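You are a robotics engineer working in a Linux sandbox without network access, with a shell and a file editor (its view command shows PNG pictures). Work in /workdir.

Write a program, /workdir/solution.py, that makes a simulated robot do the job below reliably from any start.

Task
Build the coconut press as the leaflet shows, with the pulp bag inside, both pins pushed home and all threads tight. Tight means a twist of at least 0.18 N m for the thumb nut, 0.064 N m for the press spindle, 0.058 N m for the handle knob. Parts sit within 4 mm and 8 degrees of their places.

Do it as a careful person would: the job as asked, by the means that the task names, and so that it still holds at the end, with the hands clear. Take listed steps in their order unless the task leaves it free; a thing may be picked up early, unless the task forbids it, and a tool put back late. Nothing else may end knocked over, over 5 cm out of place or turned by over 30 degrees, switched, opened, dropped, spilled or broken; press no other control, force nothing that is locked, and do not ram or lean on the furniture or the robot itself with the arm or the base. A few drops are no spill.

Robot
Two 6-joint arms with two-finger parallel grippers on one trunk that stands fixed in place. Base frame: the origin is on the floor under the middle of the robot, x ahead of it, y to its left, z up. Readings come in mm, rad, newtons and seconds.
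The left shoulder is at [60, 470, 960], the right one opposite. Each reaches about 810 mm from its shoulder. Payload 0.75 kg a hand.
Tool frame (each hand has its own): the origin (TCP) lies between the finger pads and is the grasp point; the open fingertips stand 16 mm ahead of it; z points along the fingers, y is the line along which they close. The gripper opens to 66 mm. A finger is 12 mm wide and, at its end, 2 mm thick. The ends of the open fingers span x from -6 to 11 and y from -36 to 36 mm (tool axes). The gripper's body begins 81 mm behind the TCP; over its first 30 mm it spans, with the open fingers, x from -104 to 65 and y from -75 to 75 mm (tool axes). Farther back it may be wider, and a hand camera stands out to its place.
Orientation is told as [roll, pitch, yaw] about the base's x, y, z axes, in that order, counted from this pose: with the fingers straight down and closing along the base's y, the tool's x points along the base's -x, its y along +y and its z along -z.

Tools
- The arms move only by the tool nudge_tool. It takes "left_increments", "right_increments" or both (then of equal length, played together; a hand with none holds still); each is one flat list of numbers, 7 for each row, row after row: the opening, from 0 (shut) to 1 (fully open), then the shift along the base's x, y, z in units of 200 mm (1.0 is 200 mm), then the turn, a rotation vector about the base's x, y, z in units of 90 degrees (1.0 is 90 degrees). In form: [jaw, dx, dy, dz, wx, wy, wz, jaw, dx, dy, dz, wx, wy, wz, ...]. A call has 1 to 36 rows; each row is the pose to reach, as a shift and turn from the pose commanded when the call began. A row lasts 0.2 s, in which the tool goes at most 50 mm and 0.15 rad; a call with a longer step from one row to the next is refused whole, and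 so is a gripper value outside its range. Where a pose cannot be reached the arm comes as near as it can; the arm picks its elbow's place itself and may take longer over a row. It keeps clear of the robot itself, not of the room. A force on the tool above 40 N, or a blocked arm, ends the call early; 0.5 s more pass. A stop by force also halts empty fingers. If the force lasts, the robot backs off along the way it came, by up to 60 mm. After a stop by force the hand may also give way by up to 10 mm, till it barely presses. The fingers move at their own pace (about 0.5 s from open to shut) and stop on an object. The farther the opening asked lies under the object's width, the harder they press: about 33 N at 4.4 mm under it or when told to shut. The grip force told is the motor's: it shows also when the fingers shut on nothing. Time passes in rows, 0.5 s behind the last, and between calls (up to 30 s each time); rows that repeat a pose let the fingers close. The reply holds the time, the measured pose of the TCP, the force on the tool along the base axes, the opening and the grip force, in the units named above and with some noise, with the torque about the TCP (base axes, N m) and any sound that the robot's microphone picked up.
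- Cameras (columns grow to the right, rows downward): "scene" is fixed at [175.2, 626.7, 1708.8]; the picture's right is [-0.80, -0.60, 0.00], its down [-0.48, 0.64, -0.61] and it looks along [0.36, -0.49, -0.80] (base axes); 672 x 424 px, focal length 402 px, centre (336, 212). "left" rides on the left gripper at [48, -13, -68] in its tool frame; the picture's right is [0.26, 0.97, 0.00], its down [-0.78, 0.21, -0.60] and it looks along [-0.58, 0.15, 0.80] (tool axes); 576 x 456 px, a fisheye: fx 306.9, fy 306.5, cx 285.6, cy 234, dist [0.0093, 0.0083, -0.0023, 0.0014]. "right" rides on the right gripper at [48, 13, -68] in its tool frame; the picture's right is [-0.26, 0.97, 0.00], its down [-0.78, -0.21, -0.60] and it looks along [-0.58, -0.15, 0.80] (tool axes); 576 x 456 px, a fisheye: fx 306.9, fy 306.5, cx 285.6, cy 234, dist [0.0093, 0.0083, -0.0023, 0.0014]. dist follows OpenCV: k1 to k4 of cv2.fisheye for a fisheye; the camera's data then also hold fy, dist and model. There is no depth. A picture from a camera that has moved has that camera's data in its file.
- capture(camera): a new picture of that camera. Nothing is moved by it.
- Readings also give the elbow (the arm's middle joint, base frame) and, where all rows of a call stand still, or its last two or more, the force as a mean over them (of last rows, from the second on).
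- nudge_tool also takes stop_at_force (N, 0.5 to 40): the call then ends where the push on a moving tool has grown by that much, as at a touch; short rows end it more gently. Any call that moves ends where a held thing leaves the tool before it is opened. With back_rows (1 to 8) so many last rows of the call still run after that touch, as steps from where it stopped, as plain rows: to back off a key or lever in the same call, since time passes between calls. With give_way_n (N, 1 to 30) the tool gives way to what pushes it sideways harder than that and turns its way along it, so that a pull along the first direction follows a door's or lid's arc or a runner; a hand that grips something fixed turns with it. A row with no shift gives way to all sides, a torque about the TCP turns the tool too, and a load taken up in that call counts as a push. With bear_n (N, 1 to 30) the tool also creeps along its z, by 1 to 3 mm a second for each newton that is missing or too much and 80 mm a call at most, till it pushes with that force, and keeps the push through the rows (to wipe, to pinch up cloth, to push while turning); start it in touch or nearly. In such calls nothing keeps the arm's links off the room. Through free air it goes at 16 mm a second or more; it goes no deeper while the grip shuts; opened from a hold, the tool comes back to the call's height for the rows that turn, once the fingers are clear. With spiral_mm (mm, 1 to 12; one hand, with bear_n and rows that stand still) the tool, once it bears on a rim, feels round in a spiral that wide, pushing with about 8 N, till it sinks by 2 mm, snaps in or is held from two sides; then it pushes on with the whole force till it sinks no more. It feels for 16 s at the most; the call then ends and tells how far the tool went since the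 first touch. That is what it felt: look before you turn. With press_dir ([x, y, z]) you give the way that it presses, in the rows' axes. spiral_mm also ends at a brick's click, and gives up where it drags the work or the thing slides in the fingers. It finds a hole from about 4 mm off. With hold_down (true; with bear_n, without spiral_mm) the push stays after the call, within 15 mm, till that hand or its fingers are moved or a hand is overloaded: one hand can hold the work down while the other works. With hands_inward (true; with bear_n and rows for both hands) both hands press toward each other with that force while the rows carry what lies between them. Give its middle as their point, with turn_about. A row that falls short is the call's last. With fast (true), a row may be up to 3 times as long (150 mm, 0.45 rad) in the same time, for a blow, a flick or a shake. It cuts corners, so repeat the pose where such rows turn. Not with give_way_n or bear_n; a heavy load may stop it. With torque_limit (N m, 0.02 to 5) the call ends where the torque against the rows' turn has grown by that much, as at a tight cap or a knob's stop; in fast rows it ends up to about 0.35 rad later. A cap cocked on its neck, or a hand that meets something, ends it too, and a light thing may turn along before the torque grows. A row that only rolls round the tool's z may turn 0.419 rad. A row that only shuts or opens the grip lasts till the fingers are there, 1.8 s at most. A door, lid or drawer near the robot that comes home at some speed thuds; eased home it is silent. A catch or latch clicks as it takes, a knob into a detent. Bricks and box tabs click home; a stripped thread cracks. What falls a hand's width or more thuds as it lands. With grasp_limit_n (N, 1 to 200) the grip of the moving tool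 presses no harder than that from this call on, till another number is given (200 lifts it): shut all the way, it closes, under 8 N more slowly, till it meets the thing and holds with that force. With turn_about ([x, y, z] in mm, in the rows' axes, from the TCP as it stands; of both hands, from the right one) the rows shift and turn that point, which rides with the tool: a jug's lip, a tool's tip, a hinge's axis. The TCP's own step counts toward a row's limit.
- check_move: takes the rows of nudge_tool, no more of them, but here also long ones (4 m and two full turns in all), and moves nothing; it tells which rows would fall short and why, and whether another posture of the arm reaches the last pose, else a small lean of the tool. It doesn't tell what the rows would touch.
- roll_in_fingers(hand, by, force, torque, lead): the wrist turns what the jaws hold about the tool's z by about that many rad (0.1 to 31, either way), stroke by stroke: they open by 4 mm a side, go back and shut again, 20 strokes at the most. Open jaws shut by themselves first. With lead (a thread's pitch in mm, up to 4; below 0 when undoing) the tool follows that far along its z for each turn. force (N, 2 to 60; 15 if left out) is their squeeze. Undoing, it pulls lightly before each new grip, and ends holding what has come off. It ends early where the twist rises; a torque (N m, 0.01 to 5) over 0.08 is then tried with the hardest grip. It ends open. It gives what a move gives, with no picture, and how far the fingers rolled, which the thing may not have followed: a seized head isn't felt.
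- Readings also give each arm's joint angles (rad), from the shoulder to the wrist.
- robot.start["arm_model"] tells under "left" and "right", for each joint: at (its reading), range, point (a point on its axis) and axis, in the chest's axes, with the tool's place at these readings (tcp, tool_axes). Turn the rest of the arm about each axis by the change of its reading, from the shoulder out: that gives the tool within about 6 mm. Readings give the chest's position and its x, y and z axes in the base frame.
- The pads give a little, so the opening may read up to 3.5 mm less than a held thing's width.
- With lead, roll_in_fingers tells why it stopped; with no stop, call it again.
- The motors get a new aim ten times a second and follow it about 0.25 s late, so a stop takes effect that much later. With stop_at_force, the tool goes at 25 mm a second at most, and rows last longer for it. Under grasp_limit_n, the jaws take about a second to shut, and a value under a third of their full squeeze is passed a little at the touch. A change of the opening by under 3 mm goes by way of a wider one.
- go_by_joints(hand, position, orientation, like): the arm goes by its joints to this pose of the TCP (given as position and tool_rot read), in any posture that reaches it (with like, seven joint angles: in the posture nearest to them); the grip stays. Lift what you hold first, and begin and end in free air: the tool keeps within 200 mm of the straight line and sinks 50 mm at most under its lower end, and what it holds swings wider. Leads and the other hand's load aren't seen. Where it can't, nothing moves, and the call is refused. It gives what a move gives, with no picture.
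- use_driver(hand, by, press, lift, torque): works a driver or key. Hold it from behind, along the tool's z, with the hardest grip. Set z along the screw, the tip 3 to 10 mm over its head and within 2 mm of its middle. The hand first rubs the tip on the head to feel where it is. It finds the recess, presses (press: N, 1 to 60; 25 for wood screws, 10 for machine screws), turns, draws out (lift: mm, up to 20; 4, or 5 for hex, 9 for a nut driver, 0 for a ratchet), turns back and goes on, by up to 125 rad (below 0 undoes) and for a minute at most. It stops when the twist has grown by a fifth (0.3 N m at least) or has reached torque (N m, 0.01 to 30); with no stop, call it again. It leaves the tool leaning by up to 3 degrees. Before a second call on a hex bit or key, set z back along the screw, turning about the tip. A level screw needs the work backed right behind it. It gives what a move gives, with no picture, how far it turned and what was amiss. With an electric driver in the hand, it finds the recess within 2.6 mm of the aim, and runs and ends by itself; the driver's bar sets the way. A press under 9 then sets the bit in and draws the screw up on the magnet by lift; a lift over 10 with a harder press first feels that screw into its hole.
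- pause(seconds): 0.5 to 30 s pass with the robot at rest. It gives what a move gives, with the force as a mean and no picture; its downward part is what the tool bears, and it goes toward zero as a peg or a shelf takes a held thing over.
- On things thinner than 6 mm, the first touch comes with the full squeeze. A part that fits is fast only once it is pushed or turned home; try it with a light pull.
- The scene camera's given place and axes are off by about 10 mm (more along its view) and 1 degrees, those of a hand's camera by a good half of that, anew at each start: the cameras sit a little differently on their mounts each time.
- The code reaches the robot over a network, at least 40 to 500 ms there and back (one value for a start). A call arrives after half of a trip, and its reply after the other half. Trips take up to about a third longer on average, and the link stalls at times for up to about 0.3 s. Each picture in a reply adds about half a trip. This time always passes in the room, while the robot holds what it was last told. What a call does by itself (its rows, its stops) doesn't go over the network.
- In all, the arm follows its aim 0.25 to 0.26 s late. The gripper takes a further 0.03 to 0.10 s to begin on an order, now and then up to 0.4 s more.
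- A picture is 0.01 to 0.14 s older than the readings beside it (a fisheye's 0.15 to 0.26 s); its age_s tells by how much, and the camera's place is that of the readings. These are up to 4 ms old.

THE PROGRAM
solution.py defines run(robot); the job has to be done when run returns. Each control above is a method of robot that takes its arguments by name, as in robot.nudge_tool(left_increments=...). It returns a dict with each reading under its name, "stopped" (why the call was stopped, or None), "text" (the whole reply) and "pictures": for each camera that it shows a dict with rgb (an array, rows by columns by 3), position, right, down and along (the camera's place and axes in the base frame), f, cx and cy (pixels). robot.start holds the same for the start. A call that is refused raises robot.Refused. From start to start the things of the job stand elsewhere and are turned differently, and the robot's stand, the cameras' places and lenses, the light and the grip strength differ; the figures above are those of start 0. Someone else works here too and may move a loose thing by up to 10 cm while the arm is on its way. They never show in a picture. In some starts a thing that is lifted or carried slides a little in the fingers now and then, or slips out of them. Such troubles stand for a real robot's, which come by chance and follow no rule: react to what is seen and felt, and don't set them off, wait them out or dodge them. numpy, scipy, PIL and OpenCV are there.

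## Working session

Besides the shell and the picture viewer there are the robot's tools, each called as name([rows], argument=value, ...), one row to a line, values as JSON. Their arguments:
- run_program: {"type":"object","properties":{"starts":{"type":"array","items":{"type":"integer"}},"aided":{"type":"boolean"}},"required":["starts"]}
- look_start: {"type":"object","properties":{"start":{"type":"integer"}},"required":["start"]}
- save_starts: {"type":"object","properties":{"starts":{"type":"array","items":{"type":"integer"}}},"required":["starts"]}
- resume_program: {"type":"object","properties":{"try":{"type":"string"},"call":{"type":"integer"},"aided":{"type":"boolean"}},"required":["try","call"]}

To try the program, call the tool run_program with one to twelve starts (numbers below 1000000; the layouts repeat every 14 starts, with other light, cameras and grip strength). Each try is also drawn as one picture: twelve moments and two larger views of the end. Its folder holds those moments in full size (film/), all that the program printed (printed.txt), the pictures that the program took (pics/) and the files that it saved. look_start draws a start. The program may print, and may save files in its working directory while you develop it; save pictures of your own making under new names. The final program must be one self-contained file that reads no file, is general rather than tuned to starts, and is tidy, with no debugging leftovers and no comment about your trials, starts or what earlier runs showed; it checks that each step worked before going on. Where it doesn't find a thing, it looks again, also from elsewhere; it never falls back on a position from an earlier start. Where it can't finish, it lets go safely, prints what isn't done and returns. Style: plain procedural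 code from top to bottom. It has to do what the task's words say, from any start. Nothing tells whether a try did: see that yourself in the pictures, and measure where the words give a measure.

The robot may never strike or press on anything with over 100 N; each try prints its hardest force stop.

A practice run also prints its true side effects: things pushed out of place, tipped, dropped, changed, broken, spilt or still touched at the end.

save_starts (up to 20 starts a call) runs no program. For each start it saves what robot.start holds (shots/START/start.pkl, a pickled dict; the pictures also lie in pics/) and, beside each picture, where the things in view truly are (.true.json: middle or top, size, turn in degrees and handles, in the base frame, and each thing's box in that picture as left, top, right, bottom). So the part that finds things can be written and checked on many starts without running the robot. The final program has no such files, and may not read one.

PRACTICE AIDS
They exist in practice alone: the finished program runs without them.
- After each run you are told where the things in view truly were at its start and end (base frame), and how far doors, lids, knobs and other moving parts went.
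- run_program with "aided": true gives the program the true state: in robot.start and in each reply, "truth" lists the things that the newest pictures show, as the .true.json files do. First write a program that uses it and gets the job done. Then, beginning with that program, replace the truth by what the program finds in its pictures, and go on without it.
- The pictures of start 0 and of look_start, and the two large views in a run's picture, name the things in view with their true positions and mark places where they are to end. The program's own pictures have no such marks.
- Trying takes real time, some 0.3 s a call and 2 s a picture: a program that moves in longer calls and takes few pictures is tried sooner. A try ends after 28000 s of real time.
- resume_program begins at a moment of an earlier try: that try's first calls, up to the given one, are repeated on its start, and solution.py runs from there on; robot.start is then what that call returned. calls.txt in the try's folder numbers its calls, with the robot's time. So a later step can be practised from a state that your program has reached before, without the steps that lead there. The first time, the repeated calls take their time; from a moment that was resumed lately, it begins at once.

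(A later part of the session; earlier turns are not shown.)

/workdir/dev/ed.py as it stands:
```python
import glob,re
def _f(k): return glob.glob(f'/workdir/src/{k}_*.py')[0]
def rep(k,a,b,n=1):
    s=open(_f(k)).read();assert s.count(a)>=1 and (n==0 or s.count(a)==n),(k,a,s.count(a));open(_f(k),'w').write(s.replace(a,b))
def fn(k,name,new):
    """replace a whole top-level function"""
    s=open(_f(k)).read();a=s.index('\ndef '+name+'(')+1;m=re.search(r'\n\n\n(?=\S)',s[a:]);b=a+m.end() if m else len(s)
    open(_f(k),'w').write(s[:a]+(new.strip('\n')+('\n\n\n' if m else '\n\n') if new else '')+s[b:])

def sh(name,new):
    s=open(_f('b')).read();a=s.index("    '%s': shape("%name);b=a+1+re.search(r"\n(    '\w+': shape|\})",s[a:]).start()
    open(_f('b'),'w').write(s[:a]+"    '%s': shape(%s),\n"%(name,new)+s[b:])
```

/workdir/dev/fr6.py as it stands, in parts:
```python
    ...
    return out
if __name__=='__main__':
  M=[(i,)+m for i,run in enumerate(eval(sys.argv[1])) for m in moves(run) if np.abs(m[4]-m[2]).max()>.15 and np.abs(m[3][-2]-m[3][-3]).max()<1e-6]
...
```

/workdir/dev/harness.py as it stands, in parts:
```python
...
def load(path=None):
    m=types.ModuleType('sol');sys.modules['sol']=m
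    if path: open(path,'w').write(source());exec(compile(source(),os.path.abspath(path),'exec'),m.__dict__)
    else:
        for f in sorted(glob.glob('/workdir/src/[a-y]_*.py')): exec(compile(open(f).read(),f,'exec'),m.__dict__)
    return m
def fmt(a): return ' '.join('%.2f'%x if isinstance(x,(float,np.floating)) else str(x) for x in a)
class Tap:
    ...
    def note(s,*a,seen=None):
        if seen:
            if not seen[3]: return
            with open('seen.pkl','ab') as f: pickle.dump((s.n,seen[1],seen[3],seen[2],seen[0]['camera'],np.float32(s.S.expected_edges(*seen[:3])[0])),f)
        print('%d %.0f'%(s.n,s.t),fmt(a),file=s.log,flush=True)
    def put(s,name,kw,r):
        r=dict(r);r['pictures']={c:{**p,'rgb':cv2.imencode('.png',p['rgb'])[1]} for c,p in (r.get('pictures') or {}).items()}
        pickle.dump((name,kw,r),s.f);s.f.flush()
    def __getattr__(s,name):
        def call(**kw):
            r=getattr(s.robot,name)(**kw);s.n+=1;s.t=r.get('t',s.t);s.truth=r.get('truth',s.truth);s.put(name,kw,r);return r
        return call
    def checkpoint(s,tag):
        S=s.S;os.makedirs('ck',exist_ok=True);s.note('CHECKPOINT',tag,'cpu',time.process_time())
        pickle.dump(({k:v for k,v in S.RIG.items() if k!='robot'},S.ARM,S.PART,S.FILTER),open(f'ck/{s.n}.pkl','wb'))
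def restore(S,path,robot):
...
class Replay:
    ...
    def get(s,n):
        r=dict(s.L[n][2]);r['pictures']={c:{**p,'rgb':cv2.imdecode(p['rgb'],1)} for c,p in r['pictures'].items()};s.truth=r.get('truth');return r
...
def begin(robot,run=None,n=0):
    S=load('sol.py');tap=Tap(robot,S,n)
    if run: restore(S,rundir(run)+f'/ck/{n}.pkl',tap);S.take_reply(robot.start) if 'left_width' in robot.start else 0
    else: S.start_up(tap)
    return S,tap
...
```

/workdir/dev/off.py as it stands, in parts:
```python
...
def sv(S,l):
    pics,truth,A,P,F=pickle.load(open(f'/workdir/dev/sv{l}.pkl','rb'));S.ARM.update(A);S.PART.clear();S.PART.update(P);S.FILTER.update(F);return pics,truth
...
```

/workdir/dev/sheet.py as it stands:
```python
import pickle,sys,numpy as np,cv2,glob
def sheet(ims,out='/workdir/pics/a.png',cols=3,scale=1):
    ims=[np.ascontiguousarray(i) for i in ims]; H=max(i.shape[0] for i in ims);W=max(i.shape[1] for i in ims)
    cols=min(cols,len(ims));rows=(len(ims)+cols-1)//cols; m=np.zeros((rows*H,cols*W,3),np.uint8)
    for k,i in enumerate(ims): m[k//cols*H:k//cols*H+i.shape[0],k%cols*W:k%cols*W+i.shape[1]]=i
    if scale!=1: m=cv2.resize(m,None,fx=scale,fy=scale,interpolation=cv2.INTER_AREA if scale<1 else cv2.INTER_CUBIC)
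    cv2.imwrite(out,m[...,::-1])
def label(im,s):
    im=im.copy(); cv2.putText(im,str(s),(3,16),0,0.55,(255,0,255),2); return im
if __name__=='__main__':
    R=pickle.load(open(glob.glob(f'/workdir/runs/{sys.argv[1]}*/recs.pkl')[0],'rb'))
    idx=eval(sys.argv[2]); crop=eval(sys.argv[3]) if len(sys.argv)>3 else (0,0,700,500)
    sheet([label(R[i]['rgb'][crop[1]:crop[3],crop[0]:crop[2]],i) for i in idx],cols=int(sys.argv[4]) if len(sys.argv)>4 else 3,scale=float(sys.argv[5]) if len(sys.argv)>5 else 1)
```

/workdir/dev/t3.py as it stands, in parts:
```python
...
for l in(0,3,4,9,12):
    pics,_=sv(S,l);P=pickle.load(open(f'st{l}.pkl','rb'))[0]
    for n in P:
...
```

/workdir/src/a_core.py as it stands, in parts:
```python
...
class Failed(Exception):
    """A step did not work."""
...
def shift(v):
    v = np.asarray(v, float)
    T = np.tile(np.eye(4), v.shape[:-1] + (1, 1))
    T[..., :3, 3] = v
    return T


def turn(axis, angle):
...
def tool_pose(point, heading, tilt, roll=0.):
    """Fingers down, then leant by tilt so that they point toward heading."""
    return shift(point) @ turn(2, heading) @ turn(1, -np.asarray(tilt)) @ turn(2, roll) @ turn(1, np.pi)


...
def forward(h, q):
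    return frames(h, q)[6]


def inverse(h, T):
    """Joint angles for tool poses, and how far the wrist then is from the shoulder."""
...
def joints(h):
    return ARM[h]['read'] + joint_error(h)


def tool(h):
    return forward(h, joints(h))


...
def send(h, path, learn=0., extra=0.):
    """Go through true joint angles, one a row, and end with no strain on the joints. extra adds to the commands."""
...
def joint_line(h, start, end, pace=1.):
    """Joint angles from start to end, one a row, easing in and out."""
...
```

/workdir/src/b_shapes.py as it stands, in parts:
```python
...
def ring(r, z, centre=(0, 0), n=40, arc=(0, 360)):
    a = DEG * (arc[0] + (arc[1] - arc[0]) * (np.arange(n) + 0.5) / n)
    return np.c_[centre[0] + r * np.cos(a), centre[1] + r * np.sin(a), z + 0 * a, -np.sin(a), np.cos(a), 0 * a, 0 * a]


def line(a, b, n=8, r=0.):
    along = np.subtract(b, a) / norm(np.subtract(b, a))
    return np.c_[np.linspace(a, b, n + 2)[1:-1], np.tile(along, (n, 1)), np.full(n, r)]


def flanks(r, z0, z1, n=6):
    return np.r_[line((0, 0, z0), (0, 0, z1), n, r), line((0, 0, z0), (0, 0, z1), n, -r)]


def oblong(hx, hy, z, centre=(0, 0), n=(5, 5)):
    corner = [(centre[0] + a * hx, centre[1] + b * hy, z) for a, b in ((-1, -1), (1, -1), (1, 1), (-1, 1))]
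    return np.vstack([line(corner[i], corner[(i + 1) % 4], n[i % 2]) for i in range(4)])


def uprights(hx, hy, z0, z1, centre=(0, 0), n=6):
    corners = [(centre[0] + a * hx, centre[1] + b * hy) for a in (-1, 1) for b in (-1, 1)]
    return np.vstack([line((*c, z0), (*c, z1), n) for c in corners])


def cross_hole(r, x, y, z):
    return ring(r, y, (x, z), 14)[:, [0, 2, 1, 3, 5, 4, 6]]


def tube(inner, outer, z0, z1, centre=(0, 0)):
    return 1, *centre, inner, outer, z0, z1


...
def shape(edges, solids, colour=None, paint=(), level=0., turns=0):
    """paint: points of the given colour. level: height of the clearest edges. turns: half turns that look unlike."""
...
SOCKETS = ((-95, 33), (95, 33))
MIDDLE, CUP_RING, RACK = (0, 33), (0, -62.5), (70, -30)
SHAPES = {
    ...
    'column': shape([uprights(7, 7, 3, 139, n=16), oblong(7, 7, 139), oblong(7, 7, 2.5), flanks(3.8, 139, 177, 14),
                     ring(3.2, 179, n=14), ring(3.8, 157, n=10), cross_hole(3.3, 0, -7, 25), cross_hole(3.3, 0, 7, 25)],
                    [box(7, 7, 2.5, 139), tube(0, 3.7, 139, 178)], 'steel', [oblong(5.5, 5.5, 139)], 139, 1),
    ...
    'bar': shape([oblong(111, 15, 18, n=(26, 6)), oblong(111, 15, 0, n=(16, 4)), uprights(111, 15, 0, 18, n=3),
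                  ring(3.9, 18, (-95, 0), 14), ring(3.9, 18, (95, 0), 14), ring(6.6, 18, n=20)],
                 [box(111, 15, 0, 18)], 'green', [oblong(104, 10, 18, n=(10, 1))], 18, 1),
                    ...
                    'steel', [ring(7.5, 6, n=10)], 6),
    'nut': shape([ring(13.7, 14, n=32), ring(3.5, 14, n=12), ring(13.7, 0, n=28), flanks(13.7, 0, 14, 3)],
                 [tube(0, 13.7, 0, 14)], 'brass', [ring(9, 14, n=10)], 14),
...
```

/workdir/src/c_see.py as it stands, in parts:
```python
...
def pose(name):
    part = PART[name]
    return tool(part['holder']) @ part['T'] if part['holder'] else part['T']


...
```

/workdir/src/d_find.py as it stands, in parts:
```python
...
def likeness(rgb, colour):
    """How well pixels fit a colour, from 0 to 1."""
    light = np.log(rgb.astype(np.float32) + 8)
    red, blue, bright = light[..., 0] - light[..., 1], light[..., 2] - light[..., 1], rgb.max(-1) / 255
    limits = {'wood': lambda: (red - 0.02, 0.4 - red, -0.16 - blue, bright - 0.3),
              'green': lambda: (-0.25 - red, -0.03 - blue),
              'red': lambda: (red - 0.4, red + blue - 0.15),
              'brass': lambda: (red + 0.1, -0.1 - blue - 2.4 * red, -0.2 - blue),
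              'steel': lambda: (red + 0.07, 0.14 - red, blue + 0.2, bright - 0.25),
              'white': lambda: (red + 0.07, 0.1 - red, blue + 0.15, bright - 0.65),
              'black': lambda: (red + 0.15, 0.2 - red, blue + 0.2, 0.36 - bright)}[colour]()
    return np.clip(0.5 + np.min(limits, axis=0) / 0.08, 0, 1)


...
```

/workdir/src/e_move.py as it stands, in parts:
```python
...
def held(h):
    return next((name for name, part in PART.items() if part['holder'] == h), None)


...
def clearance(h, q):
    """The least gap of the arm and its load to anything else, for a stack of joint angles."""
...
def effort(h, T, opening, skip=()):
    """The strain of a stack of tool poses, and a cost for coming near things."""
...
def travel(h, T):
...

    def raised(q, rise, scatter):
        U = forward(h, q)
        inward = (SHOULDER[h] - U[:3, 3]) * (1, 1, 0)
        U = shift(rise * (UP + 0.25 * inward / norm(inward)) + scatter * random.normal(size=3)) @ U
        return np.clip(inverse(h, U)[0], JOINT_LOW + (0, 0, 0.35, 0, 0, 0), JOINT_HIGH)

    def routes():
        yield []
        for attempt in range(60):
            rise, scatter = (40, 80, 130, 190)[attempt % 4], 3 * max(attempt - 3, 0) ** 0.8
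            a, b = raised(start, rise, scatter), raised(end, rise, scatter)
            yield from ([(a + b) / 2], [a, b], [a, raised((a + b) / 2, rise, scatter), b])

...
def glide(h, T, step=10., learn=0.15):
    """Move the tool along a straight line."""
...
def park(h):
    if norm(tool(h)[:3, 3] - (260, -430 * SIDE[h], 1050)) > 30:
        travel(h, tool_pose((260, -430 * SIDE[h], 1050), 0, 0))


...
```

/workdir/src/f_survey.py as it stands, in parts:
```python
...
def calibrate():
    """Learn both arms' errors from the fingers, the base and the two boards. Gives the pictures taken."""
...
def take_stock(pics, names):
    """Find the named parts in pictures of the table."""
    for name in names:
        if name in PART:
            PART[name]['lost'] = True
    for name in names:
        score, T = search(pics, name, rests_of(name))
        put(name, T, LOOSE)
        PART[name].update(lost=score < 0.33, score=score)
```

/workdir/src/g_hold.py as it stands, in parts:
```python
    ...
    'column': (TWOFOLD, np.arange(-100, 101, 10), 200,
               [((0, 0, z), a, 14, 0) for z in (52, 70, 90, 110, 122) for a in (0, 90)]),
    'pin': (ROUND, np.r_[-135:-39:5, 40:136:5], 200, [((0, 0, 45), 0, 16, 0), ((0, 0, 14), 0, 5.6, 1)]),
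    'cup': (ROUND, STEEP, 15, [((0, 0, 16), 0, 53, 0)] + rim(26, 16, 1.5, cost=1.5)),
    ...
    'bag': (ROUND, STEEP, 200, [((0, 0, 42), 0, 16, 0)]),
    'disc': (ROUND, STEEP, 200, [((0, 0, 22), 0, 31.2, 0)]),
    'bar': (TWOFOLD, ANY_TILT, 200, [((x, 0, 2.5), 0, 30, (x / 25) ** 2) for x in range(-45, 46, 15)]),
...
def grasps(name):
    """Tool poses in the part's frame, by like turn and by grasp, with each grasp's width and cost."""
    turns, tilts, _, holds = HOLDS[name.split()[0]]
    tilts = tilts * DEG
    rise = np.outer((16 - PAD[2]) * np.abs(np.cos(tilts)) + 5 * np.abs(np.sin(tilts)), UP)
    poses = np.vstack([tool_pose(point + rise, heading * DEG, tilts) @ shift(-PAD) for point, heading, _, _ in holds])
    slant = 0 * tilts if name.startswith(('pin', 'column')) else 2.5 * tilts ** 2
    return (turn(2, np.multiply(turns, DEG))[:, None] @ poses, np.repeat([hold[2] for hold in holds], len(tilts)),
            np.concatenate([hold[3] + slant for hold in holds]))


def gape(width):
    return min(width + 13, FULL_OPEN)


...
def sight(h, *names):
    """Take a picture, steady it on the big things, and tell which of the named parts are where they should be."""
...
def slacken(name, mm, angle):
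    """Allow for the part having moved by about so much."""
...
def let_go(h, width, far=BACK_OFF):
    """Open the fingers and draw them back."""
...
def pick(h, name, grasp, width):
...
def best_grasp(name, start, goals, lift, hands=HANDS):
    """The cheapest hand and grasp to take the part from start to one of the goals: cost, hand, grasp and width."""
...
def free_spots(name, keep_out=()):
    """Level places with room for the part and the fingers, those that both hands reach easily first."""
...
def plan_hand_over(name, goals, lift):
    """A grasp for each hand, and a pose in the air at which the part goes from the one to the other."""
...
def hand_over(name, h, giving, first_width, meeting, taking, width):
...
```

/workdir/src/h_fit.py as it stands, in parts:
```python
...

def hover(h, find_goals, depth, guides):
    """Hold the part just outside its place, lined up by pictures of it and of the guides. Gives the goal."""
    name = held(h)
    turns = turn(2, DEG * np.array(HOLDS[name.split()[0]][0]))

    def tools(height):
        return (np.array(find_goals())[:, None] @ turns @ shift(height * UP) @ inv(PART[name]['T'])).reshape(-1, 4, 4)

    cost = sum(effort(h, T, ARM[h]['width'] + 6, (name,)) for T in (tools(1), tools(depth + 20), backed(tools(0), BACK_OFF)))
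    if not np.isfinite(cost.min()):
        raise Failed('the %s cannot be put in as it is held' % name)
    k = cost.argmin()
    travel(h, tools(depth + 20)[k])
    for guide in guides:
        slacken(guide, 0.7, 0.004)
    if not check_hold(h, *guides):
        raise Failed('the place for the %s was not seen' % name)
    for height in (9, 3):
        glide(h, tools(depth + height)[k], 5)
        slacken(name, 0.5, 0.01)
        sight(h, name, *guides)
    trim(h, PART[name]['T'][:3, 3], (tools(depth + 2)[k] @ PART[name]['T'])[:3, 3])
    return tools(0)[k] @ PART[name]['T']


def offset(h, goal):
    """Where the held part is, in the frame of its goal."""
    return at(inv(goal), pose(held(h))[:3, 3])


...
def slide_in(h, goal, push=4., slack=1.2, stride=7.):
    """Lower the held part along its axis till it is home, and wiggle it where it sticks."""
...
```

```bash
cd /workdir/dev; python - <<'EOF'
from ed import *
sh('base',"""[oblong(110.2, 97.2, z, n=(16, 16)) + (0, 0, 0, 0, 0, 0, r) for z in (1.5, 8.5) for r in (-1.5, 1.5)]
                  + [ring(r, z, MIDDLE, 36, (-72, 252)) for r, z in ((62, 68.4), (60.4, 68.4), (60.4, 63))]
                  + [ring(r, z, MIDDLE, 24) for r, z in ((61.8, 53.2), (39.7, 20.9), (49.9, 10))]
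                  + [ring(r, 12, CUP_RING, 20) for r in (27.8, 26.2)]
                  + [e for c in SOCKETS for e in (
                      oblong(14.9, 14.9, 59.4, c, (7, 7)), oblong(14.9, 14.9, 10, c), oblong(7.5, 7.5, 59.4, c),
                      uprights(14.9, 14.9, 10, 59, c), cross_hole(3.5, c[0], 18.1, 45.8))],
                  [box(111.6, 98.6, 1.5, 8.5), box(110.2, 97.2, 0, 10), tube(0, 61.8, 53.2, 63, MIDDLE),
                   tube(60.4, 62, 62, 68.4, MIDDLE), tube(0, 39.7, 0, 58, MIDDLE)] + [box(14.9, 14.9, 0, 59.4, c) for c in SOCKETS],
                  'green', [oblong(100, 88, 10), ring(40, 63, MIDDLE, 8)], 10, 2""")
rep('b',"(0, -62.5)","(0, -63)")
rep('b',"cross_hole(3.3, 0, -7, 25), cross_hole(3.3, 0, 7, 25)","cross_hole(3.2, 0, -7, 25.4), cross_hole(3.2, 0, 7, 25.4)")
sh('pin',"""[flanks(7.9, 39, 59, 8), flanks(2.8, 8, 36, 12), flanks(2.3, 3, 5, 2), ring(6.8, 61, n=24), ring(6.2, 37, n=24),
                  ring(0.8, 0, n=6)], [tube(0, 7.8, 38.5, 59.5), tube(0, 6.2, 37, 61), tube(0, 2.7, 8, 40)],
                 'red', [ring(8, 45, n=10), ring(8, 55, n=10)], 12, 2""")
sh('cup',"""[ring(27.2, 32), ring(25.4, 32), ring(23.7, 2, n=20), ring(24.6, 0, n=20)],
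                 [tube(25.4, 27.2, 28, 32), tube(24.4, 25.6, 6, 28), tube(0, 24, 0, 2)], 'steel',
                 [ring(26.3, 32, n=12), ring(12, 2, n=8)], 32""")
sh('sieve',"""[ring(28, 25), ring(24.8, 25), ring(28, 9.9), flanks(28, 10, 25, 4)],
                   [tube(24.8, 28, 9.9, 25), tube(0, 18, 0, 9)], 'red', [ring(26.5, 25, n=16)], 25""")
sh('pan',"""[ring(r, z, n=n, arc=(-78, 258)) for r, z, n in ((58.3, 18, 56), (56.9, 18, 56), (56.9, 1.8, 28), (58.3, 0.5, 28))]
                 + [line((x, -58, 13.2), (x, -86, 13.2), 12) for x in (-11.5, 11.5)] + [line((-9, -86, 2), (9, -86, 2))],
                 [tube(56.9, 58.3, 0.5, 18), tube(0, 57, 0.5, 1.8), box(11.5, 14, 0, 2, (0, -72))]
                 + [box(0.7, 14, 0, 13.2, (x, -72)) for x in (-10.8, 10.8)],
                 'steel', [ring(40, 2, n=12), line((0, -58, 3), (0, -86, 3), 6)], 18, 2""")
sh('dish',"""[ring(52.3, 26, n=56), ring(51.2, 26, n=56), ring(51.2, 3.8), ring(52.3, 0)],
                  [tube(51.2, 52.3, 0, 26), tube(0, 52, 0, 3.8)], 'brass', [ring(51.2, 20, n=20), ring(52.3, 20, n=20)], 26""")
sh('disc',"""[ring(42.1, 7.2), ring(42.1, 0, n=24), ring(15.3, 40, n=28), ring(16, 7.2, n=16), flanks(16, 7, 39)],
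                  [tube(0, 42.1, 0, 7.2), tube(0, 15.9, 0, 39.3)], 'steel', [ring(34, 7.2, n=12), ring(8, 40, n=6)], 7""")
rep('b',"ring(3.9, 18, (-95, 0), 14), ring(3.9, 18, (95, 0), 14), ring(6.6, 18, n=20)","ring(4.2, 18, (-95, 0), 14), ring(4.2, 18, (95, 0), 14), ring(7, 18, n=20)")
rep('b',"ring(3.5, 14, n=12)","ring(3.9, 14, n=12)")
sh('spindle',"""[flanks(6.9, 3, 46, 12), ring(13.2, 46.3, n=32), ring(13.2, 61.5, n=32), flanks(13.2, 46, 61.5),
                      uprights(4.8, 4.8, 61.5, 73.5, n=5), oblong(4.8, 4.8, 73.5, n=(4, 4)), oblong(4.8, 4.8, 61.6, n=(4, 4)),
                      flanks(2.5, 74, 84, 5), ring(2, 85, n=6)],
                     [tube(0, 6.8, 0, 47), tube(0, 13.2, 46.3, 61.5), box(4.8, 4.8, 61, 73.5), tube(0, 2.4, 73, 85)],
                     'steel', [ring(10, 61.5, n=10)], 62, 0.5""")
sh('handle',"""[e for z in (0.3, 11.7) for s in (-1, 1) for e in (
        line((15, 7.1 * s, z), (60, 7.1 * s, z)), line((-15, 7.1 * s, z), (-60, 7.1 * s, z)),
        line((59.8 * s, -7, z), (59.8 * s, 7, z), 4))] + [oblong(13.8, 11.7, 12), oblong(13.8, 11.7, 0), oblong(5.4, 5.4, 12, n=(4, 4))],
                    [box(59.8, 7.1, 0.3, 11.7), box(13.8, 11.7, 0, 12)], 'black',
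                    [line((15, 0, 12), (60, 0, 12)), line((-15, 0, 12), (-60, 0, 12))], 12, 1""")
rep('d',"'brass': lambda: (red + 0.1, -0.1 - blue - 2.4 * red, -0.2 - blue),","'brass': lambda: (red + 0.1, 0.6 - red, np.maximum(-0.1 - blue - 2.4 * red, -0.68 - blue), -0.2 - blue),")
rep('g',"((0, 0, 22), 0, 31.2, 0)","((0, 0, 22), 0, 32, 0)")
rep('g',"((0, 0, 45), 0, 16, 0)","((0, 0, 44), 0, 16, 0)")
rep('g',"    slant = 0 * tilts if name.startswith(('pin', 'column')) else 2.5 * tilts ** 2\n","    slant = {'pin': 0.2 * (tilts > 0), 'column': 1.5 * np.cos(tilts - 0.1) ** 4}.get(name.split()[0], 2.5 * tilts ** 2)\n")
rep('g',"[((0, 0, z), a, 14, 0) for z in","[((0, 0, z), a, 14, abs(z - 70) / 60) for z in")
rep('h',"[:3, 3])\n    return tools(0)","[:3, 3], 0.5, find_goals()[0][:3, 2])\n    return tools(0)")
rep('h',"def hover(h, find_goals, depth, guides):","def hover(h, find_goals, depth, guides, to_turn=False):")
rep('h',"    k = cost.argmin()\n","    k = widest_arc(cost)[1] if to_turn else cost.argmin()\n")
rep('f',"score < 0.33","score < 0.36")
s=open('harness.py').read()
s=s.replace("s.put(name,kw,r);return r","s.put(name,kw,r)\n            for l in r.get('text','').split('\\n'):\n                if 'sound' in l or 'hear' in l: s.note('SOUND',l)\n            return r")
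open('harness.py','w').write(s)
EOF
cat >> ../src/h_fit.py <<'EOF'

def widest_arc(costs):
    """Among costs round a circle, the best run for a clockwise stroke: its worth, first index and number of steps."""
    worth = np.array([np.cumsum(1 - np.roll(costs[::-1], first + 1)[:21] / 4) for first in range(len(costs))])
    first, steps = np.unravel_index(worth.argmax(), worth.shape)
    return worth.max(), first, steps


def swing(h, centre, grasp, start, end, drop=0., press=0.):
    """Carry the tool round the upright axis through centre, from one angle to another."""
    shares = np.linspace(0, 1, int(abs(end - start) / 0.135) + 3)[1:]
    poses = shift(centre - np.outer(drop * shares + press, UP)) @ turn(2, start + (end - start) * shares) @ grasp
    if not send(h, inverse(h, poses)[0]):
        raise Failed('the %s arm was stopped while turning' % h)


def best_stroke(name, heights):
    """The hand, grasp and angles that turn the standing part farthest at each of the heights."""
    poses, widths, own = grasps(name)
    options, part = [], PART[name]
    for h in HANDS:
        costs = []
        for height in heights:
            PART[name] = dict(part, T=shift((*part['T'][:2, 3], height)))
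            costs.append(effort(h, (PART[name]['T'] @ poses).reshape(-1, 4, 4), gape(widths[0]), (name,)).reshape(poses.shape[:2]))
        for k, cost in enumerate(np.max(costs, axis=0).T):
            worth, first, steps = widest_arc(cost)
            options.append((worth - own[k], h, poses[0, k], widths[k], ROUND[first] * DEG, (ROUND[first] - ROUND[steps]) * DEG))
    PART[name] = part
    return max(options, key=lambda option: option[0])[1:]


def start_thread(h, goal):
    """Lean the held part on its thread and give it a first stroke."""
    name = held(h)
    grasp = inv(PART[name]['T'])
    start = np.arctan2(goal[1, 0], goal[0, 0])
    centre = np.r_[goal[:2, 3], pose(name)[2, 3]]
    free = np.isfinite(effort(h, shift(centre) @ turn(2, start - ROUND * DEG) @ grasp, ARM[h]['width'] + 8, (name,)))
    swing(h, centre, grasp, start, start - ROUND[max(np.argmin(free) - 1, 0)] * DEG, 1, 4)
    note('started', offset(h, goal), np.argmin(free))  #DEV

EOF
cat > ../src/i_build.py <<'EOF'

# ---------------------------------------------------------------- the steps of the leaflet

def seats(name):
    """The poses at which a part is in its place; threaded parts are only set on their threads there."""
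    kind, base = name.split()[0], levelled(pose('base'), pose('base')[2, 3])
    column = 'column ' + name[-1]
    socket = base @ shift((*SOCKETS[(name[-1] == '1') == RIG['swapped']], 0))
    if kind == 'bar':
        tops = [at(pose(n), (0, 0, 175)) for n in ('column 1', 'column 2')]
        return [shift((*np.mean(tops, axis=0)[:2], base[2, 3] + 159.3)) @ turn(2, np.arctan2(*np.subtract(*tops)[1::-1]))]
    if kind == 'handle':
        return [shift(at(pose('spindle'), (0, 0, 73.5)) - 12 * UP) @ turn(2, yaw_of(pose('spindle')) + a) for a in (0, np.pi / 2)]
    return [{'column': lambda: socket @ shift(20.3 * UP),
             'pin': lambda: socket @ shift((0, 22, 45.8)) @ turn(0, np.pi / 2),
             'cup': lambda: base @ shift((*CUP_RING, 10)),
             'sieve': lambda: shift(at(pose('cup'), 22.1 * UP)),
             'pan': lambda: base @ shift((*MIDDLE, 63)),
             'dish': lambda: base @ shift((*MIDDLE, 64.8)),
             'barrel': lambda: base @ shift((*MIDDLE, 68.6)),
             'bag': lambda: shift((*at(pose('barrel'), 50 * UP)[:2], base[2, 3] + 68.6)),
             'disc': lambda: shift((*at(pose('barrel'), 60 * UP)[:2], base[2, 3] + 109)),
             'washer': lambda: shift(at(pose(column), 175 * UP) - 18 * UP),
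             'nut': lambda: shift(at(pose(column), 177 * UP)),
             'spindle': lambda: shift(at(pose('bar'), 16 * UP)),
             'knob': lambda: shift(at(pose('spindle'), 83 * UP))}[kind]()]


# For each kind: how far it slides into its place, and the parts by which it is guided there.
FITS = {'column': (39, ['base']), 'pin': (37, ['base']), 'cup': (3, ['base']), 'sieve': (10, ['cup']), 'pan': (8, ['base']),
        'dish': (17, ['base']), 'barrel': (23, ['base']), 'bag': (70, ['barrel']), 'disc': (30, ['barrel']),
        'bar': (40, ['column 1', 'column 2']), 'washer': (22, ['column #']), 'nut': (2, ['column #']),
        'spindle': (2, ['bar']), 'handle': (24, ['spindle']), 'knob': (2, ['spindle'])}
ORDER = ['column 1', 'column 2', 'pin 1', 'pin 2', 'cup', 'sieve', 'pan', 'dish', 'barrel', 'bag', 'disc', 'bar',
         'washer 1', 'washer 2', 'nut 1', 'nut 2', 'spindle', 'handle', 'knob']


def set_down(h, spot):
    name = held(h)
    goal = hover(h, lambda: [spot], 0, [])
    slide_in(h, goal, 2, 3)
    let_go(h, ARM[h]['width'] + 1)


def fetch(name):
    """Get the part into a hand that can put it in its place, by way of the other hand if need be. Gives the hand."""
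    kind, goals = name.split()[0], seats(name)
    lift = goals[0][:3, 2] * (FITS[kind][0] + 20)
    cost, h, grasp, width = best_grasp(name, pose(name), goals, lift)
    if cost > 7 and kind in ('column', 'pin', 'bar', 'handle'):
        plan = plan_hand_over(name, goals, lift)
        if plan[0] + 1 < cost:
            hand_over(name, *plan[1:])
            return OTHER[plan[1]]
    elif cost > 7:
        for spot in free_spots(name):
            first, second = best_grasp(name, pose(name), [spot], 20 * UP), best_grasp(name, spot, goals, lift)
            if max(first[0], second[0]) + 2 < cost:
                pick(first[1], name, *first[2:])
                set_down(first[1], spot)
                cost, h, grasp, width = best_grasp(name, pose(name), goals, lift)
                break
    if not np.isfinite(cost):
        raise Failed('no hand can take the %s to its place' % name)
    pick(h, name, grasp, width)
    return h


def install(name):
    kind = name.split()[0]
    depth, guides = FITS[kind]
    h = PART[name]['holder'] or fetch(name)
    goal = hover(h, lambda: seats(name), depth, [guide.replace('#', name[-1]) for guide in guides])
    slide_in(h, goal, 4, 2.5)
    let_go(h, ARM[h]['width'] + 1)
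    slacken(name, 2, 0.02)
    seen = sight(h, name)[0]
    note('PLACED', name, seen, at(inv(seats(name)[0]), pose(name)[:3, 3]), np.arccos(pose(name)[:3, 2] @ goal[:3, 2]) / DEG)  #DEV
    PART[name]['built'] = True

EOF
python - <<'EOF'
from ed import *
fn('f','levelled','''
def yaw_of(T):
    return np.arctan2(T[1, 0], T[0, 0])


def levelled(T, height):
    return shift((*T[:2, 3], height)) @ turn(2, yaw_of(T))
''')
EOF
cat > ../solution.py <<'EOF'
import sys; sys.path.insert(0,'/workdir/dev')
from harness import *
def run(robot):
    S,tap=begin(robot);DEG=S.DEG
    pics=S.calibrate();S.take_stock(pics,S.BY_SIZE);S.park('left');S.RIG['swapped']=S.pose('base')[1,0]<0
    for n in S.ORDER[:14]:
        tap.checkpoint(n)
        if not S.PART[n]['built']: S.install(n)
    tap.checkpoint('end')
EOF
```

```text
(no output)
```

run_program(starts=[5])

```text
start 5: the program crashed; ended at 188 s after 87 calls; force stops 0; side effects: none; picture: runs/015_start5/film.png
truly, at the start (base frame, mm): press base middle [461.0, 28.0, 775.0], turned -91.0 degrees; square column middle [526.0, -292.0, 839.0], turned -90.0 degrees; locking pin middle [351.0, -262.0, 766.0], turned -90.0 degrees; thick washer middle [488.0, -262.0, 753.0], turned -33.0 degrees; square column middle [526.0, -362.0, 839.0], turned -90.0 degrees; locking pin middle [351.0, -318.0, 766.0], turned -90.0 degrees; thick washer middle [490.0, -317.0, 753.0], turned 41.0 degrees; milk cup middle [288.0, 76.0, 756.0], turned -21.0 degrees; little sieve middle [395.0, 482.0, 752.0], turned 21.0 degrees; spouted pan middle [526.0, 415.0, 759.0], turned -170.0 degrees; drain dish middle [554.0, 244.0, 763.0], turned -90.0 degrees; perforated barrel middle [428.0, 238.0, 785.0], turned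 -90.0 degrees; pulp bag middle [372.0, -162.0, 777.0], turned -35.0 degrees; pressure disc middle [349.0, 347.0, 770.0], turned -81.0 degrees; cross bar middle [570.0, -315.0, 766.0], turned 90.0 degrees; turning handle middle [682.0, -279.0, 746.0], turned -51.0 degrees
truly, at the end (base frame, mm): press base middle [461.0, 28.0, 775.0], turned -91.0 degrees; square column middle [526.0, -292.0, 839.0], turned -90.0 degrees; locking pin middle [351.0, -262.0, 766.0], turned -90.0 degrees; thick washer middle [488.0, -262.0, 753.0], turned -33.0 degrees; square column middle [526.0, -362.0, 839.0], turned -90.0 degrees; locking pin middle [351.0, -318.0, 766.0], turned -90.0 degrees; thick washer middle [490.0, -317.0, 753.0], turned 41.0 degrees; milk cup middle [288.0, 76.0, 756.0], turned -21.0 degrees; little sieve middle [395.0, 482.0, 752.0], turned 21.0 degrees; spouted pan middle [526.0, 415.0, 759.0], turned -170.0 degrees; drain dish middle [554.0, 244.0, 763.0], turned -90.0 degrees; perforated barrel middle [428.0, 238.0, 785.0], turned -90.0 degrees; pulp bag middle [372.0, -162.0, 777.0], turned -35.0 degrees; pressure disc middle [349.0, 347.0, 770.0], turned -81.0 degrees; cross bar middle [570.0, -315.0, 766.0], turned 90.0 degrees; turning handle middle [682.0, -279.0, 746.0], turned -51.0 degrees
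Traceback (most recent call last):
  File "solution.py", line 8, in run
    if not S.PART[n]['built']: S.install(n)
                               ~~~~~~~~~^^^
  File "/workdir/runs/015_start5/sol.py", line 1548, in install
    h = PART[name]['holder'] or fetch(name)
                                ~~~~~^^^^^^
  File "/workdir/runs/015_start5/sol.py", line 1523, in fetch
    kind, goals = name.split()[0], seats(name)
                                   ~~~~~^^^^^^
  File "/workdir/runs/015_start5/sol.py", line 1484, in seats
    socket = base @ shift((*SOCKETS[(name[-1] == '1') == RIG['swapped']], 0))
                            ~~~~~~~^^^^^^^^^^^^^^^^^^^^^^^^^^^^^^^^^^^^^
TypeError: tuple indices must be integers or slices, not numpy.bool
```

```bash
cd /workdir; dev/L 015 89 9999 "PLACED|grasp|SOUND|STOP|grip|hand over|wiggled"; dev/L 015 89 | tail -12
```

```text
(no output)
```

```bash
cd /workdir/dev; cat >> harness.py <<'EOF'
def short(e): return '%s: %s @ %s'%(type(e).__name__,e,' '.join('%s:%d'%(f.name,f.lineno) for f in traceback.extract_tb(e.__traceback__)[1:]))
def guarded(f):
    def run(robot):
        try: f(robot)
        except Exception as e: print(short(e))
    return run
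EOF
cat > dry.py <<'EOF'
"""planner only: perfect arm, parts where the survey found them"""
from off import *
def dry(l,verbose=False):
    S=load();sv(S,l);P,F,_=pickle.load(open(f'st{l}.pkl','rb'));S.PART.update(P);S.FILTER.update(F);S.FILTER['x']*=0;log=[];S.note=lambda *a,**k:(log.append(a),verbose and print(fmt(a)))
    S.RIG.update(random=np.random.default_rng(0),swapped=bool(S.pose('base')[1,0]<0))
    for n,p in P.items():
        p['lost']=p.get('score',1)<.3 or (n.startswith('washer') and p['score']<.36);p['built']=False
        if n.startswith('column'): p['T']=S.shift((*p['T'][:2,3],750))@S.turn(2,np.pi/2)
    for h in S.HANDS: S.ARM[h].update(read=S.inverse(h,S.tool_pose((260,-430*S.SIDE[h],1050),0,0))[0],width=66,jaw=66,load=0)
    def send(h,path,*a,**k):
        assert np.isfinite(path).all();S.ARM[h]['read']=path[-1];return True
    def jaw(h,o,f=0): S.ARM[h].update(jaw=o,width=o or sys._getframe(1).f_locals['width'])
    def slide(h,goal,*a,**k): S.glide(h,goal@S.inv(S.PART[S.held(h)]['T']))
    S.send,S.set_jaw,S.snap,S.observe,S.trim,S.slide_in=send,jaw,lambda h:dict(hand=h,tool=S.tool(h)),lambda *a,**k:True,lambda *a,**k:0,slide
    return S,log
if __name__=='__main__':
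  for l in eval(sys.argv[1]):
    S,log=dry(l,len(sys.argv)>2);out=[];t0=time.time()
    for n in ['drag']*hasattr(S,'draw_base_near')+S.ORDER:
        log.clear();S.PART.get(n,{})['lost']=False
        try:
            if n=='drag': S.draw_base_near();out.append('%s%s'%(np.int32(S.pose('base')[:2,3]),[a[1] for a in log if a[0]=='clear']));continue
            S.install(n);g=[a for a in log if a[0]=='grasp'];b=min(g[-1][2],key=lambda o:o[1]);ho=[a for a in log if a[0]=='hand over']
            out.append('%s:%s%s'%(n[:4]+n[-1:]*n[-1].isdigit(),'H%.0f'%ho[0][2] if len([a for a in log if a[0]=='grip'])>1 and ho else 'S'*(len([a for a in log if a[0]=='grip'])>1)+'%s%.0f/%d'%(b[0][0],b[1],b[2]),''))
        except Exception as e:
            out.append('\n   !%s %s\n  '%(n,short(e) if not isinstance(e,S.Failed) else e))
            if n!='drag': S.put(n,S.seats(n)[0],S.LOOSE)
            for h in S.HANDS: S.ARM[h]['read']=S.inverse(h,S.tool_pose((260,-430*S.SIDE[h],1050),0,0))[0]
        if n[:3] in('nut','spi'): S.PART[n]['T']=S.shift((0,0,-14 if n[0]=='n' else -28))@S.PART[n]['T']
    print(l,*out,round(time.time()-t0))
EOF
sed -i "s/SOCKETS\[(name\[-1\] == '1') == RIG\['swapped'\]\]/SOCKETS[int((name[-1] == '1') == RIG['swapped'])]/" ../src/i_build.py; python dry.py "[5]"; ls ../runs/015*/ck
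cat > ../solution.py <<'EOF'
import sys; sys.path.insert(0,'/workdir/dev')
from harness import *
@guarded
def run(robot):
    S,tap=begin(robot,*eval(open('/workdir/dev/from').read()))
    for n in S.ORDER[:14]:
        if not S.PART[n]['built']: tap.checkpoint(n);S.PART[n]['lost']=False;S.install(n)
    tap.checkpoint('end')
EOF
echo "'015_start5',87" > from
```

```text
5 colu1:r2/50 
   !column 2 there is no free way for the right arm
   pin 1:r2/75 pin 2:r5/50 cup:l1/10 siev:l2/10 pan:l3/20 dish:l5/25 barr:l2/15 bag:r2/30 disc:l2/20 bar:r7/35 wash1:r3/20 wash2:Sl3/15 nut 1:r2/20 nut 2:Sl2/15 spin:r2/35 hand:r6/30 knob:r3/35 6
87.pkl/workdir/src/i_build.py:78: RuntimeWarning: invalid value encountered in arccos
  note('PLACED', name, seen, at(inv(seats(name)[0]), pose(name)[:3, 3]), np.arccos(pose(name)[:3, 2] @ goal[:3, 2]) / DEG)  #DEV
```

```bash
cd /workdir/dev; python - <<'EOF'
from ed import *
rep('e',"""    def raised(q, rise, scatter):
        U = forward(h, q)
        inward = (SHOULDER[h] - U[:3, 3]) * (1, 1, 0)
        U = shift(rise * (UP + 0.25 * inward / norm(inward)) + scatter * random.normal(size=3)) @ U
""","""    def raised(q, rise, scatter):
        U = forward(h, q)
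        inward = (SHOULDER[h] - U[:3, 3]) * (1, 1, 0)
        ways = np.array([UP, inward / norm(inward), -U[:3, 2], random.normal(size=3) / 2])
        U = shift(rise * ((1, 0.25, 0, 0) + scatter * random.random(4) * (-1, 1, 1, 1)) @ ways) @ U
""")
rep('e',"3 * max(attempt - 3, 0) ** 0.8","min(attempt // 4 / 2, 1.2)")
rep('i',"np.arccos(pose(name)[:3, 2] @ goal[:3, 2])","norm(np.cross(pose(name)[:3, 2], goal[:3, 2]))")
EOF
sed -i 's/short(e) if not isinstance(e,S.Failed) else e/short(e)[8:].replace("install","")/' dry.py; python dry.py "[5]" | head -3
```

```text
5 colu1:r2/50 
   !column 2 there is no free way for the right arm @ :72 fetch:53 hand_over:235 pick:158 reach_for:100 travel:124
   pin 1:r2/75 pin 2:r5/50 cup:l1/10 siev:l2/10 pan:l3/20 dish:l5/25 barr:l2/15 bag:r2/30 disc:l2/20 bar:r7/35 wash1:r3/20 wash2:Sl3/15 nut 1:r2/20 nut 2:Sl2/15 spin:r2/35 hand:r6/30 knob:r3/35 6
```

```bash
cd /workdir/dev; python - <<'EOF'
from ed import *
fn('e','is_free','''
def find_route(h, start, end):
    """Joint angles to go through so as to keep clear; near its ends the way may be as tight as they are."""
    ends = np.array([start, end])
    tips, gaps, random = forward(h, ends)[:, :3, 3], clearance(h, ends), RIG['random']

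    def is_free(a, b, slope):
        q = np.linspace(a, b, int(np.abs((b - a) * (45, 45, 35, 20, 20, 12)).max()) + 3)
        needed = gaps - 1.5 + slope * norm(forward(h, q)[:, None, :3, 3] - tips, axis=-1)
        return np.all(clearance(h, q) > np.minimum(needed.min(1), 170 * slope))

    def raised(q, rise, scatter):
        T = forward(h, q)
        inward = (SHOULDER[h] - T[:3, 3]) * (1, 1, 0)
        ways = np.array([UP, inward / norm(inward), -T[:3, 2], random.normal(size=3)])
        T = shift(rise * ((1, 0.25, 0, 0) + scatter * random.random(4) * (-1, 1, 1, 1)) @ ways) @ T
        return np.clip(inverse(h, T)[0], JOINT_LOW + (0, 0, 0.35, 0, 0, 0), JOINT_HIGH)

    trees = [[start]], [[end]]
    for attempt in range(-1, 600):
        slope, side = 0.13 if attempt < 200 else 0.06, attempt % 2
        if attempt >= 0:
            branch = trees[side][random.integers(len(trees[side])) * (attempt > 7)]
            q = raised(branch[-1], (40, 80, 130, 190)[attempt // 2 % 4], attempt > 7)
            q = q + (ends[1 - side] - q) * random.random(6) * (len(branch) > 1)
            if not is_free(branch[-1], q, slope):
                continue
            trees[side].append(branch + [q])
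        for other in sorted(trees[1 - side], key=lambda branch: norm(branch[-1] - trees[side][-1][-1]))[:3]:
            if is_free(trees[side][-1][-1], other[-1], slope):
                return (trees[side][-1] + other[::-1])[::1 - 2 * side]
    raise Failed('there is no free way for the %s arm' % h)
''')
fn('e','travel','''
def travel(h, T):
    """Bring the tool to a pose through free air."""
    route = find_route(h, joints(h), inverse(h, T)[0])
    if not send(h, np.vstack([joint_line(h, a, b, 0.7 if held(h) else 1) for a, b in zip(route, route[1:])]), 0.1):
        raise Failed('the %s arm was stopped on its way' % h)
''')
EOF
python dry.py "[5]" | head -3
```

```text
5 colu1:r2/50 colu2:H4 pin 1:r2/75 pin 2:r5/50 cup:l1/10 siev:l2/10 pan:l3/20 dish:l5/25 barr:l2/15 bag:r2/30 disc:l2/20 bar:r7/35 wash1:r3/20 wash2:Sl3/15 nut 1:r2/20 nut 2:Sl2/15 spin:r2/35 hand:r6/30 knob:r3/35 6
```

resume_program(try="015_start5", call=87)

```text
start 5: the program ran to its end; ended at 430 s after 139 calls; force stops 0; side effects: none; picture: runs/016_start5/film.png
truly, at the start (base frame, mm): press base middle [461.0, 28.0, 775.0], turned -91.0 degrees; square column middle [526.0, -292.0, 839.0], turned -90.0 degrees; locking pin middle [351.0, -262.0, 766.0], turned -90.0 degrees; thick washer middle [488.0, -262.0, 753.0], turned -33.0 degrees; square column middle [526.0, -362.0, 839.0], turned -90.0 degrees; locking pin middle [351.0, -318.0, 766.0], turned -90.0 degrees; thick washer middle [490.0, -317.0, 753.0], turned 41.0 degrees; milk cup middle [288.0, 76.0, 756.0], turned -21.0 degrees; little sieve middle [395.0, 482.0, 752.0], turned 21.0 degrees; spouted pan middle [526.0, 415.0, 759.0], turned -170.0 degrees; drain dish middle [554.0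, 244.0, 763.0], turned -90.0 degrees; perforated barrel middle [428.0, 238.0, 785.0], turned -90.0 degrees; pulp bag middle [372.0, -162.0, 777.0], turned -35.0 degrees; pressure disc middle [349.0, 347.0, 770.0], turned -81.0 degrees; cross bar middle [570.0, -315.0, 766.0], turned 90.0 degrees; turning handle middle [682.0, -279.0, 746.0], turned -51.0 degrees
truly, at the end (base frame, mm): press base middle [461.0, 28.0, 775.0], turned -91.0 degrees; square column middle [497.0, 122.0, 849.0], turned -1.0 degrees; locking pin middle [484.0, -68.0, 786.0], turned -90.0 degrees; thick washer middle [487.0, -263.0, 753.0], turned -32.0 degrees; square column middle [493.0, -67.0, 849.0], turned -91.0 degrees; locking pin middle [350.0, -320.0, 766.0], turned -91.0 degrees; thick washer middle [490.0, -318.0, 753.0], turned 41.0 degrees; milk cup middle [288.0, 76.0, 756.0], turned -21.0 degrees; little sieve middle [395.0, 482.0, 752.0], turned 21.0 degrees; spouted pan middle [526.0, 415.0, 759.0], turned -170.0 degrees; drain dish middle [554.0, 244.0, 763.0], turned -90.0 degrees; perforated barrel middle [428.0, 238.0, 785.0], turned -90.0 degrees; pulp bag middle [374.0, -162.0, 777.0], turned -35.0 degrees; pressure disc middle [349.0, 347.0, 770.0], turned -81.0 degrees; cross bar middle [570.0, -316.0, 766.0], turned 91.0 degrees; turning handle middle [682.0, -279.0, 746.0], turned -51.0 degrees
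/workdir/runs/016_start5/sol.py:1192: RuntimeWarning: invalid value encountered in divide
  return shift(far * way / norm(way, axis=-1, keepdims=True)) @ T
Failed: the fingers missed the pin 2 @ run:7 install:1552 fetch:1545 pick:1295 grip:1261
```

```bash
cd /workdir; dev/L 016 88 9999 "PLACED|grasp|SOUND|STOP|grip|hand over|wiggled"; dev/L 016 88 | tail -8
```

```text
96 grip column 1 13.80 14 [-0.3 -0. -0.3]
121 PLACED column 1 True [-0.4 -0.2 -1.3] 0.31
121 grasp column 2 [('left', inf, 100), ('right', inf, 100)]
121 hand over column 2 3.75
129 grip column 2 13.80 14 [0.3 0. -0.1]
143 grip column 2 13.80 14 [0.2 -0. -0.5]
167 PLACED column 2 True [0.5 0.1 -1.4] 0.18
167 grasp pin 1 [('left', inf, 135), ('right', 2.1, 75)]
180 grip pin 1 14.70 16.00 [0.5 -0. -0.2]
204 PLACED pin 1 True [-0.1 -1.5 0.4] 0.25
204 grasp pin 2 [('left', inf, 135), ('right', 5.7, 50)]
222 grip pin 2 0.00 16.00 [97.2 -0. -5.5]
214 trim [31.3 2.4 -106.9]
215 trim [31.6 5.4 -109.]
216 trim [32.4 5. -109.5]
217 trim [33.9 4. -109.6]
218 trim [34.5 3.5 -107.8]
219 trim [34.3 3. -108.3]
220 trim [34.3 4.9 -109.8]
222 grip pin 2 0.00 16.00 [97.2 -0. -5.5]
```

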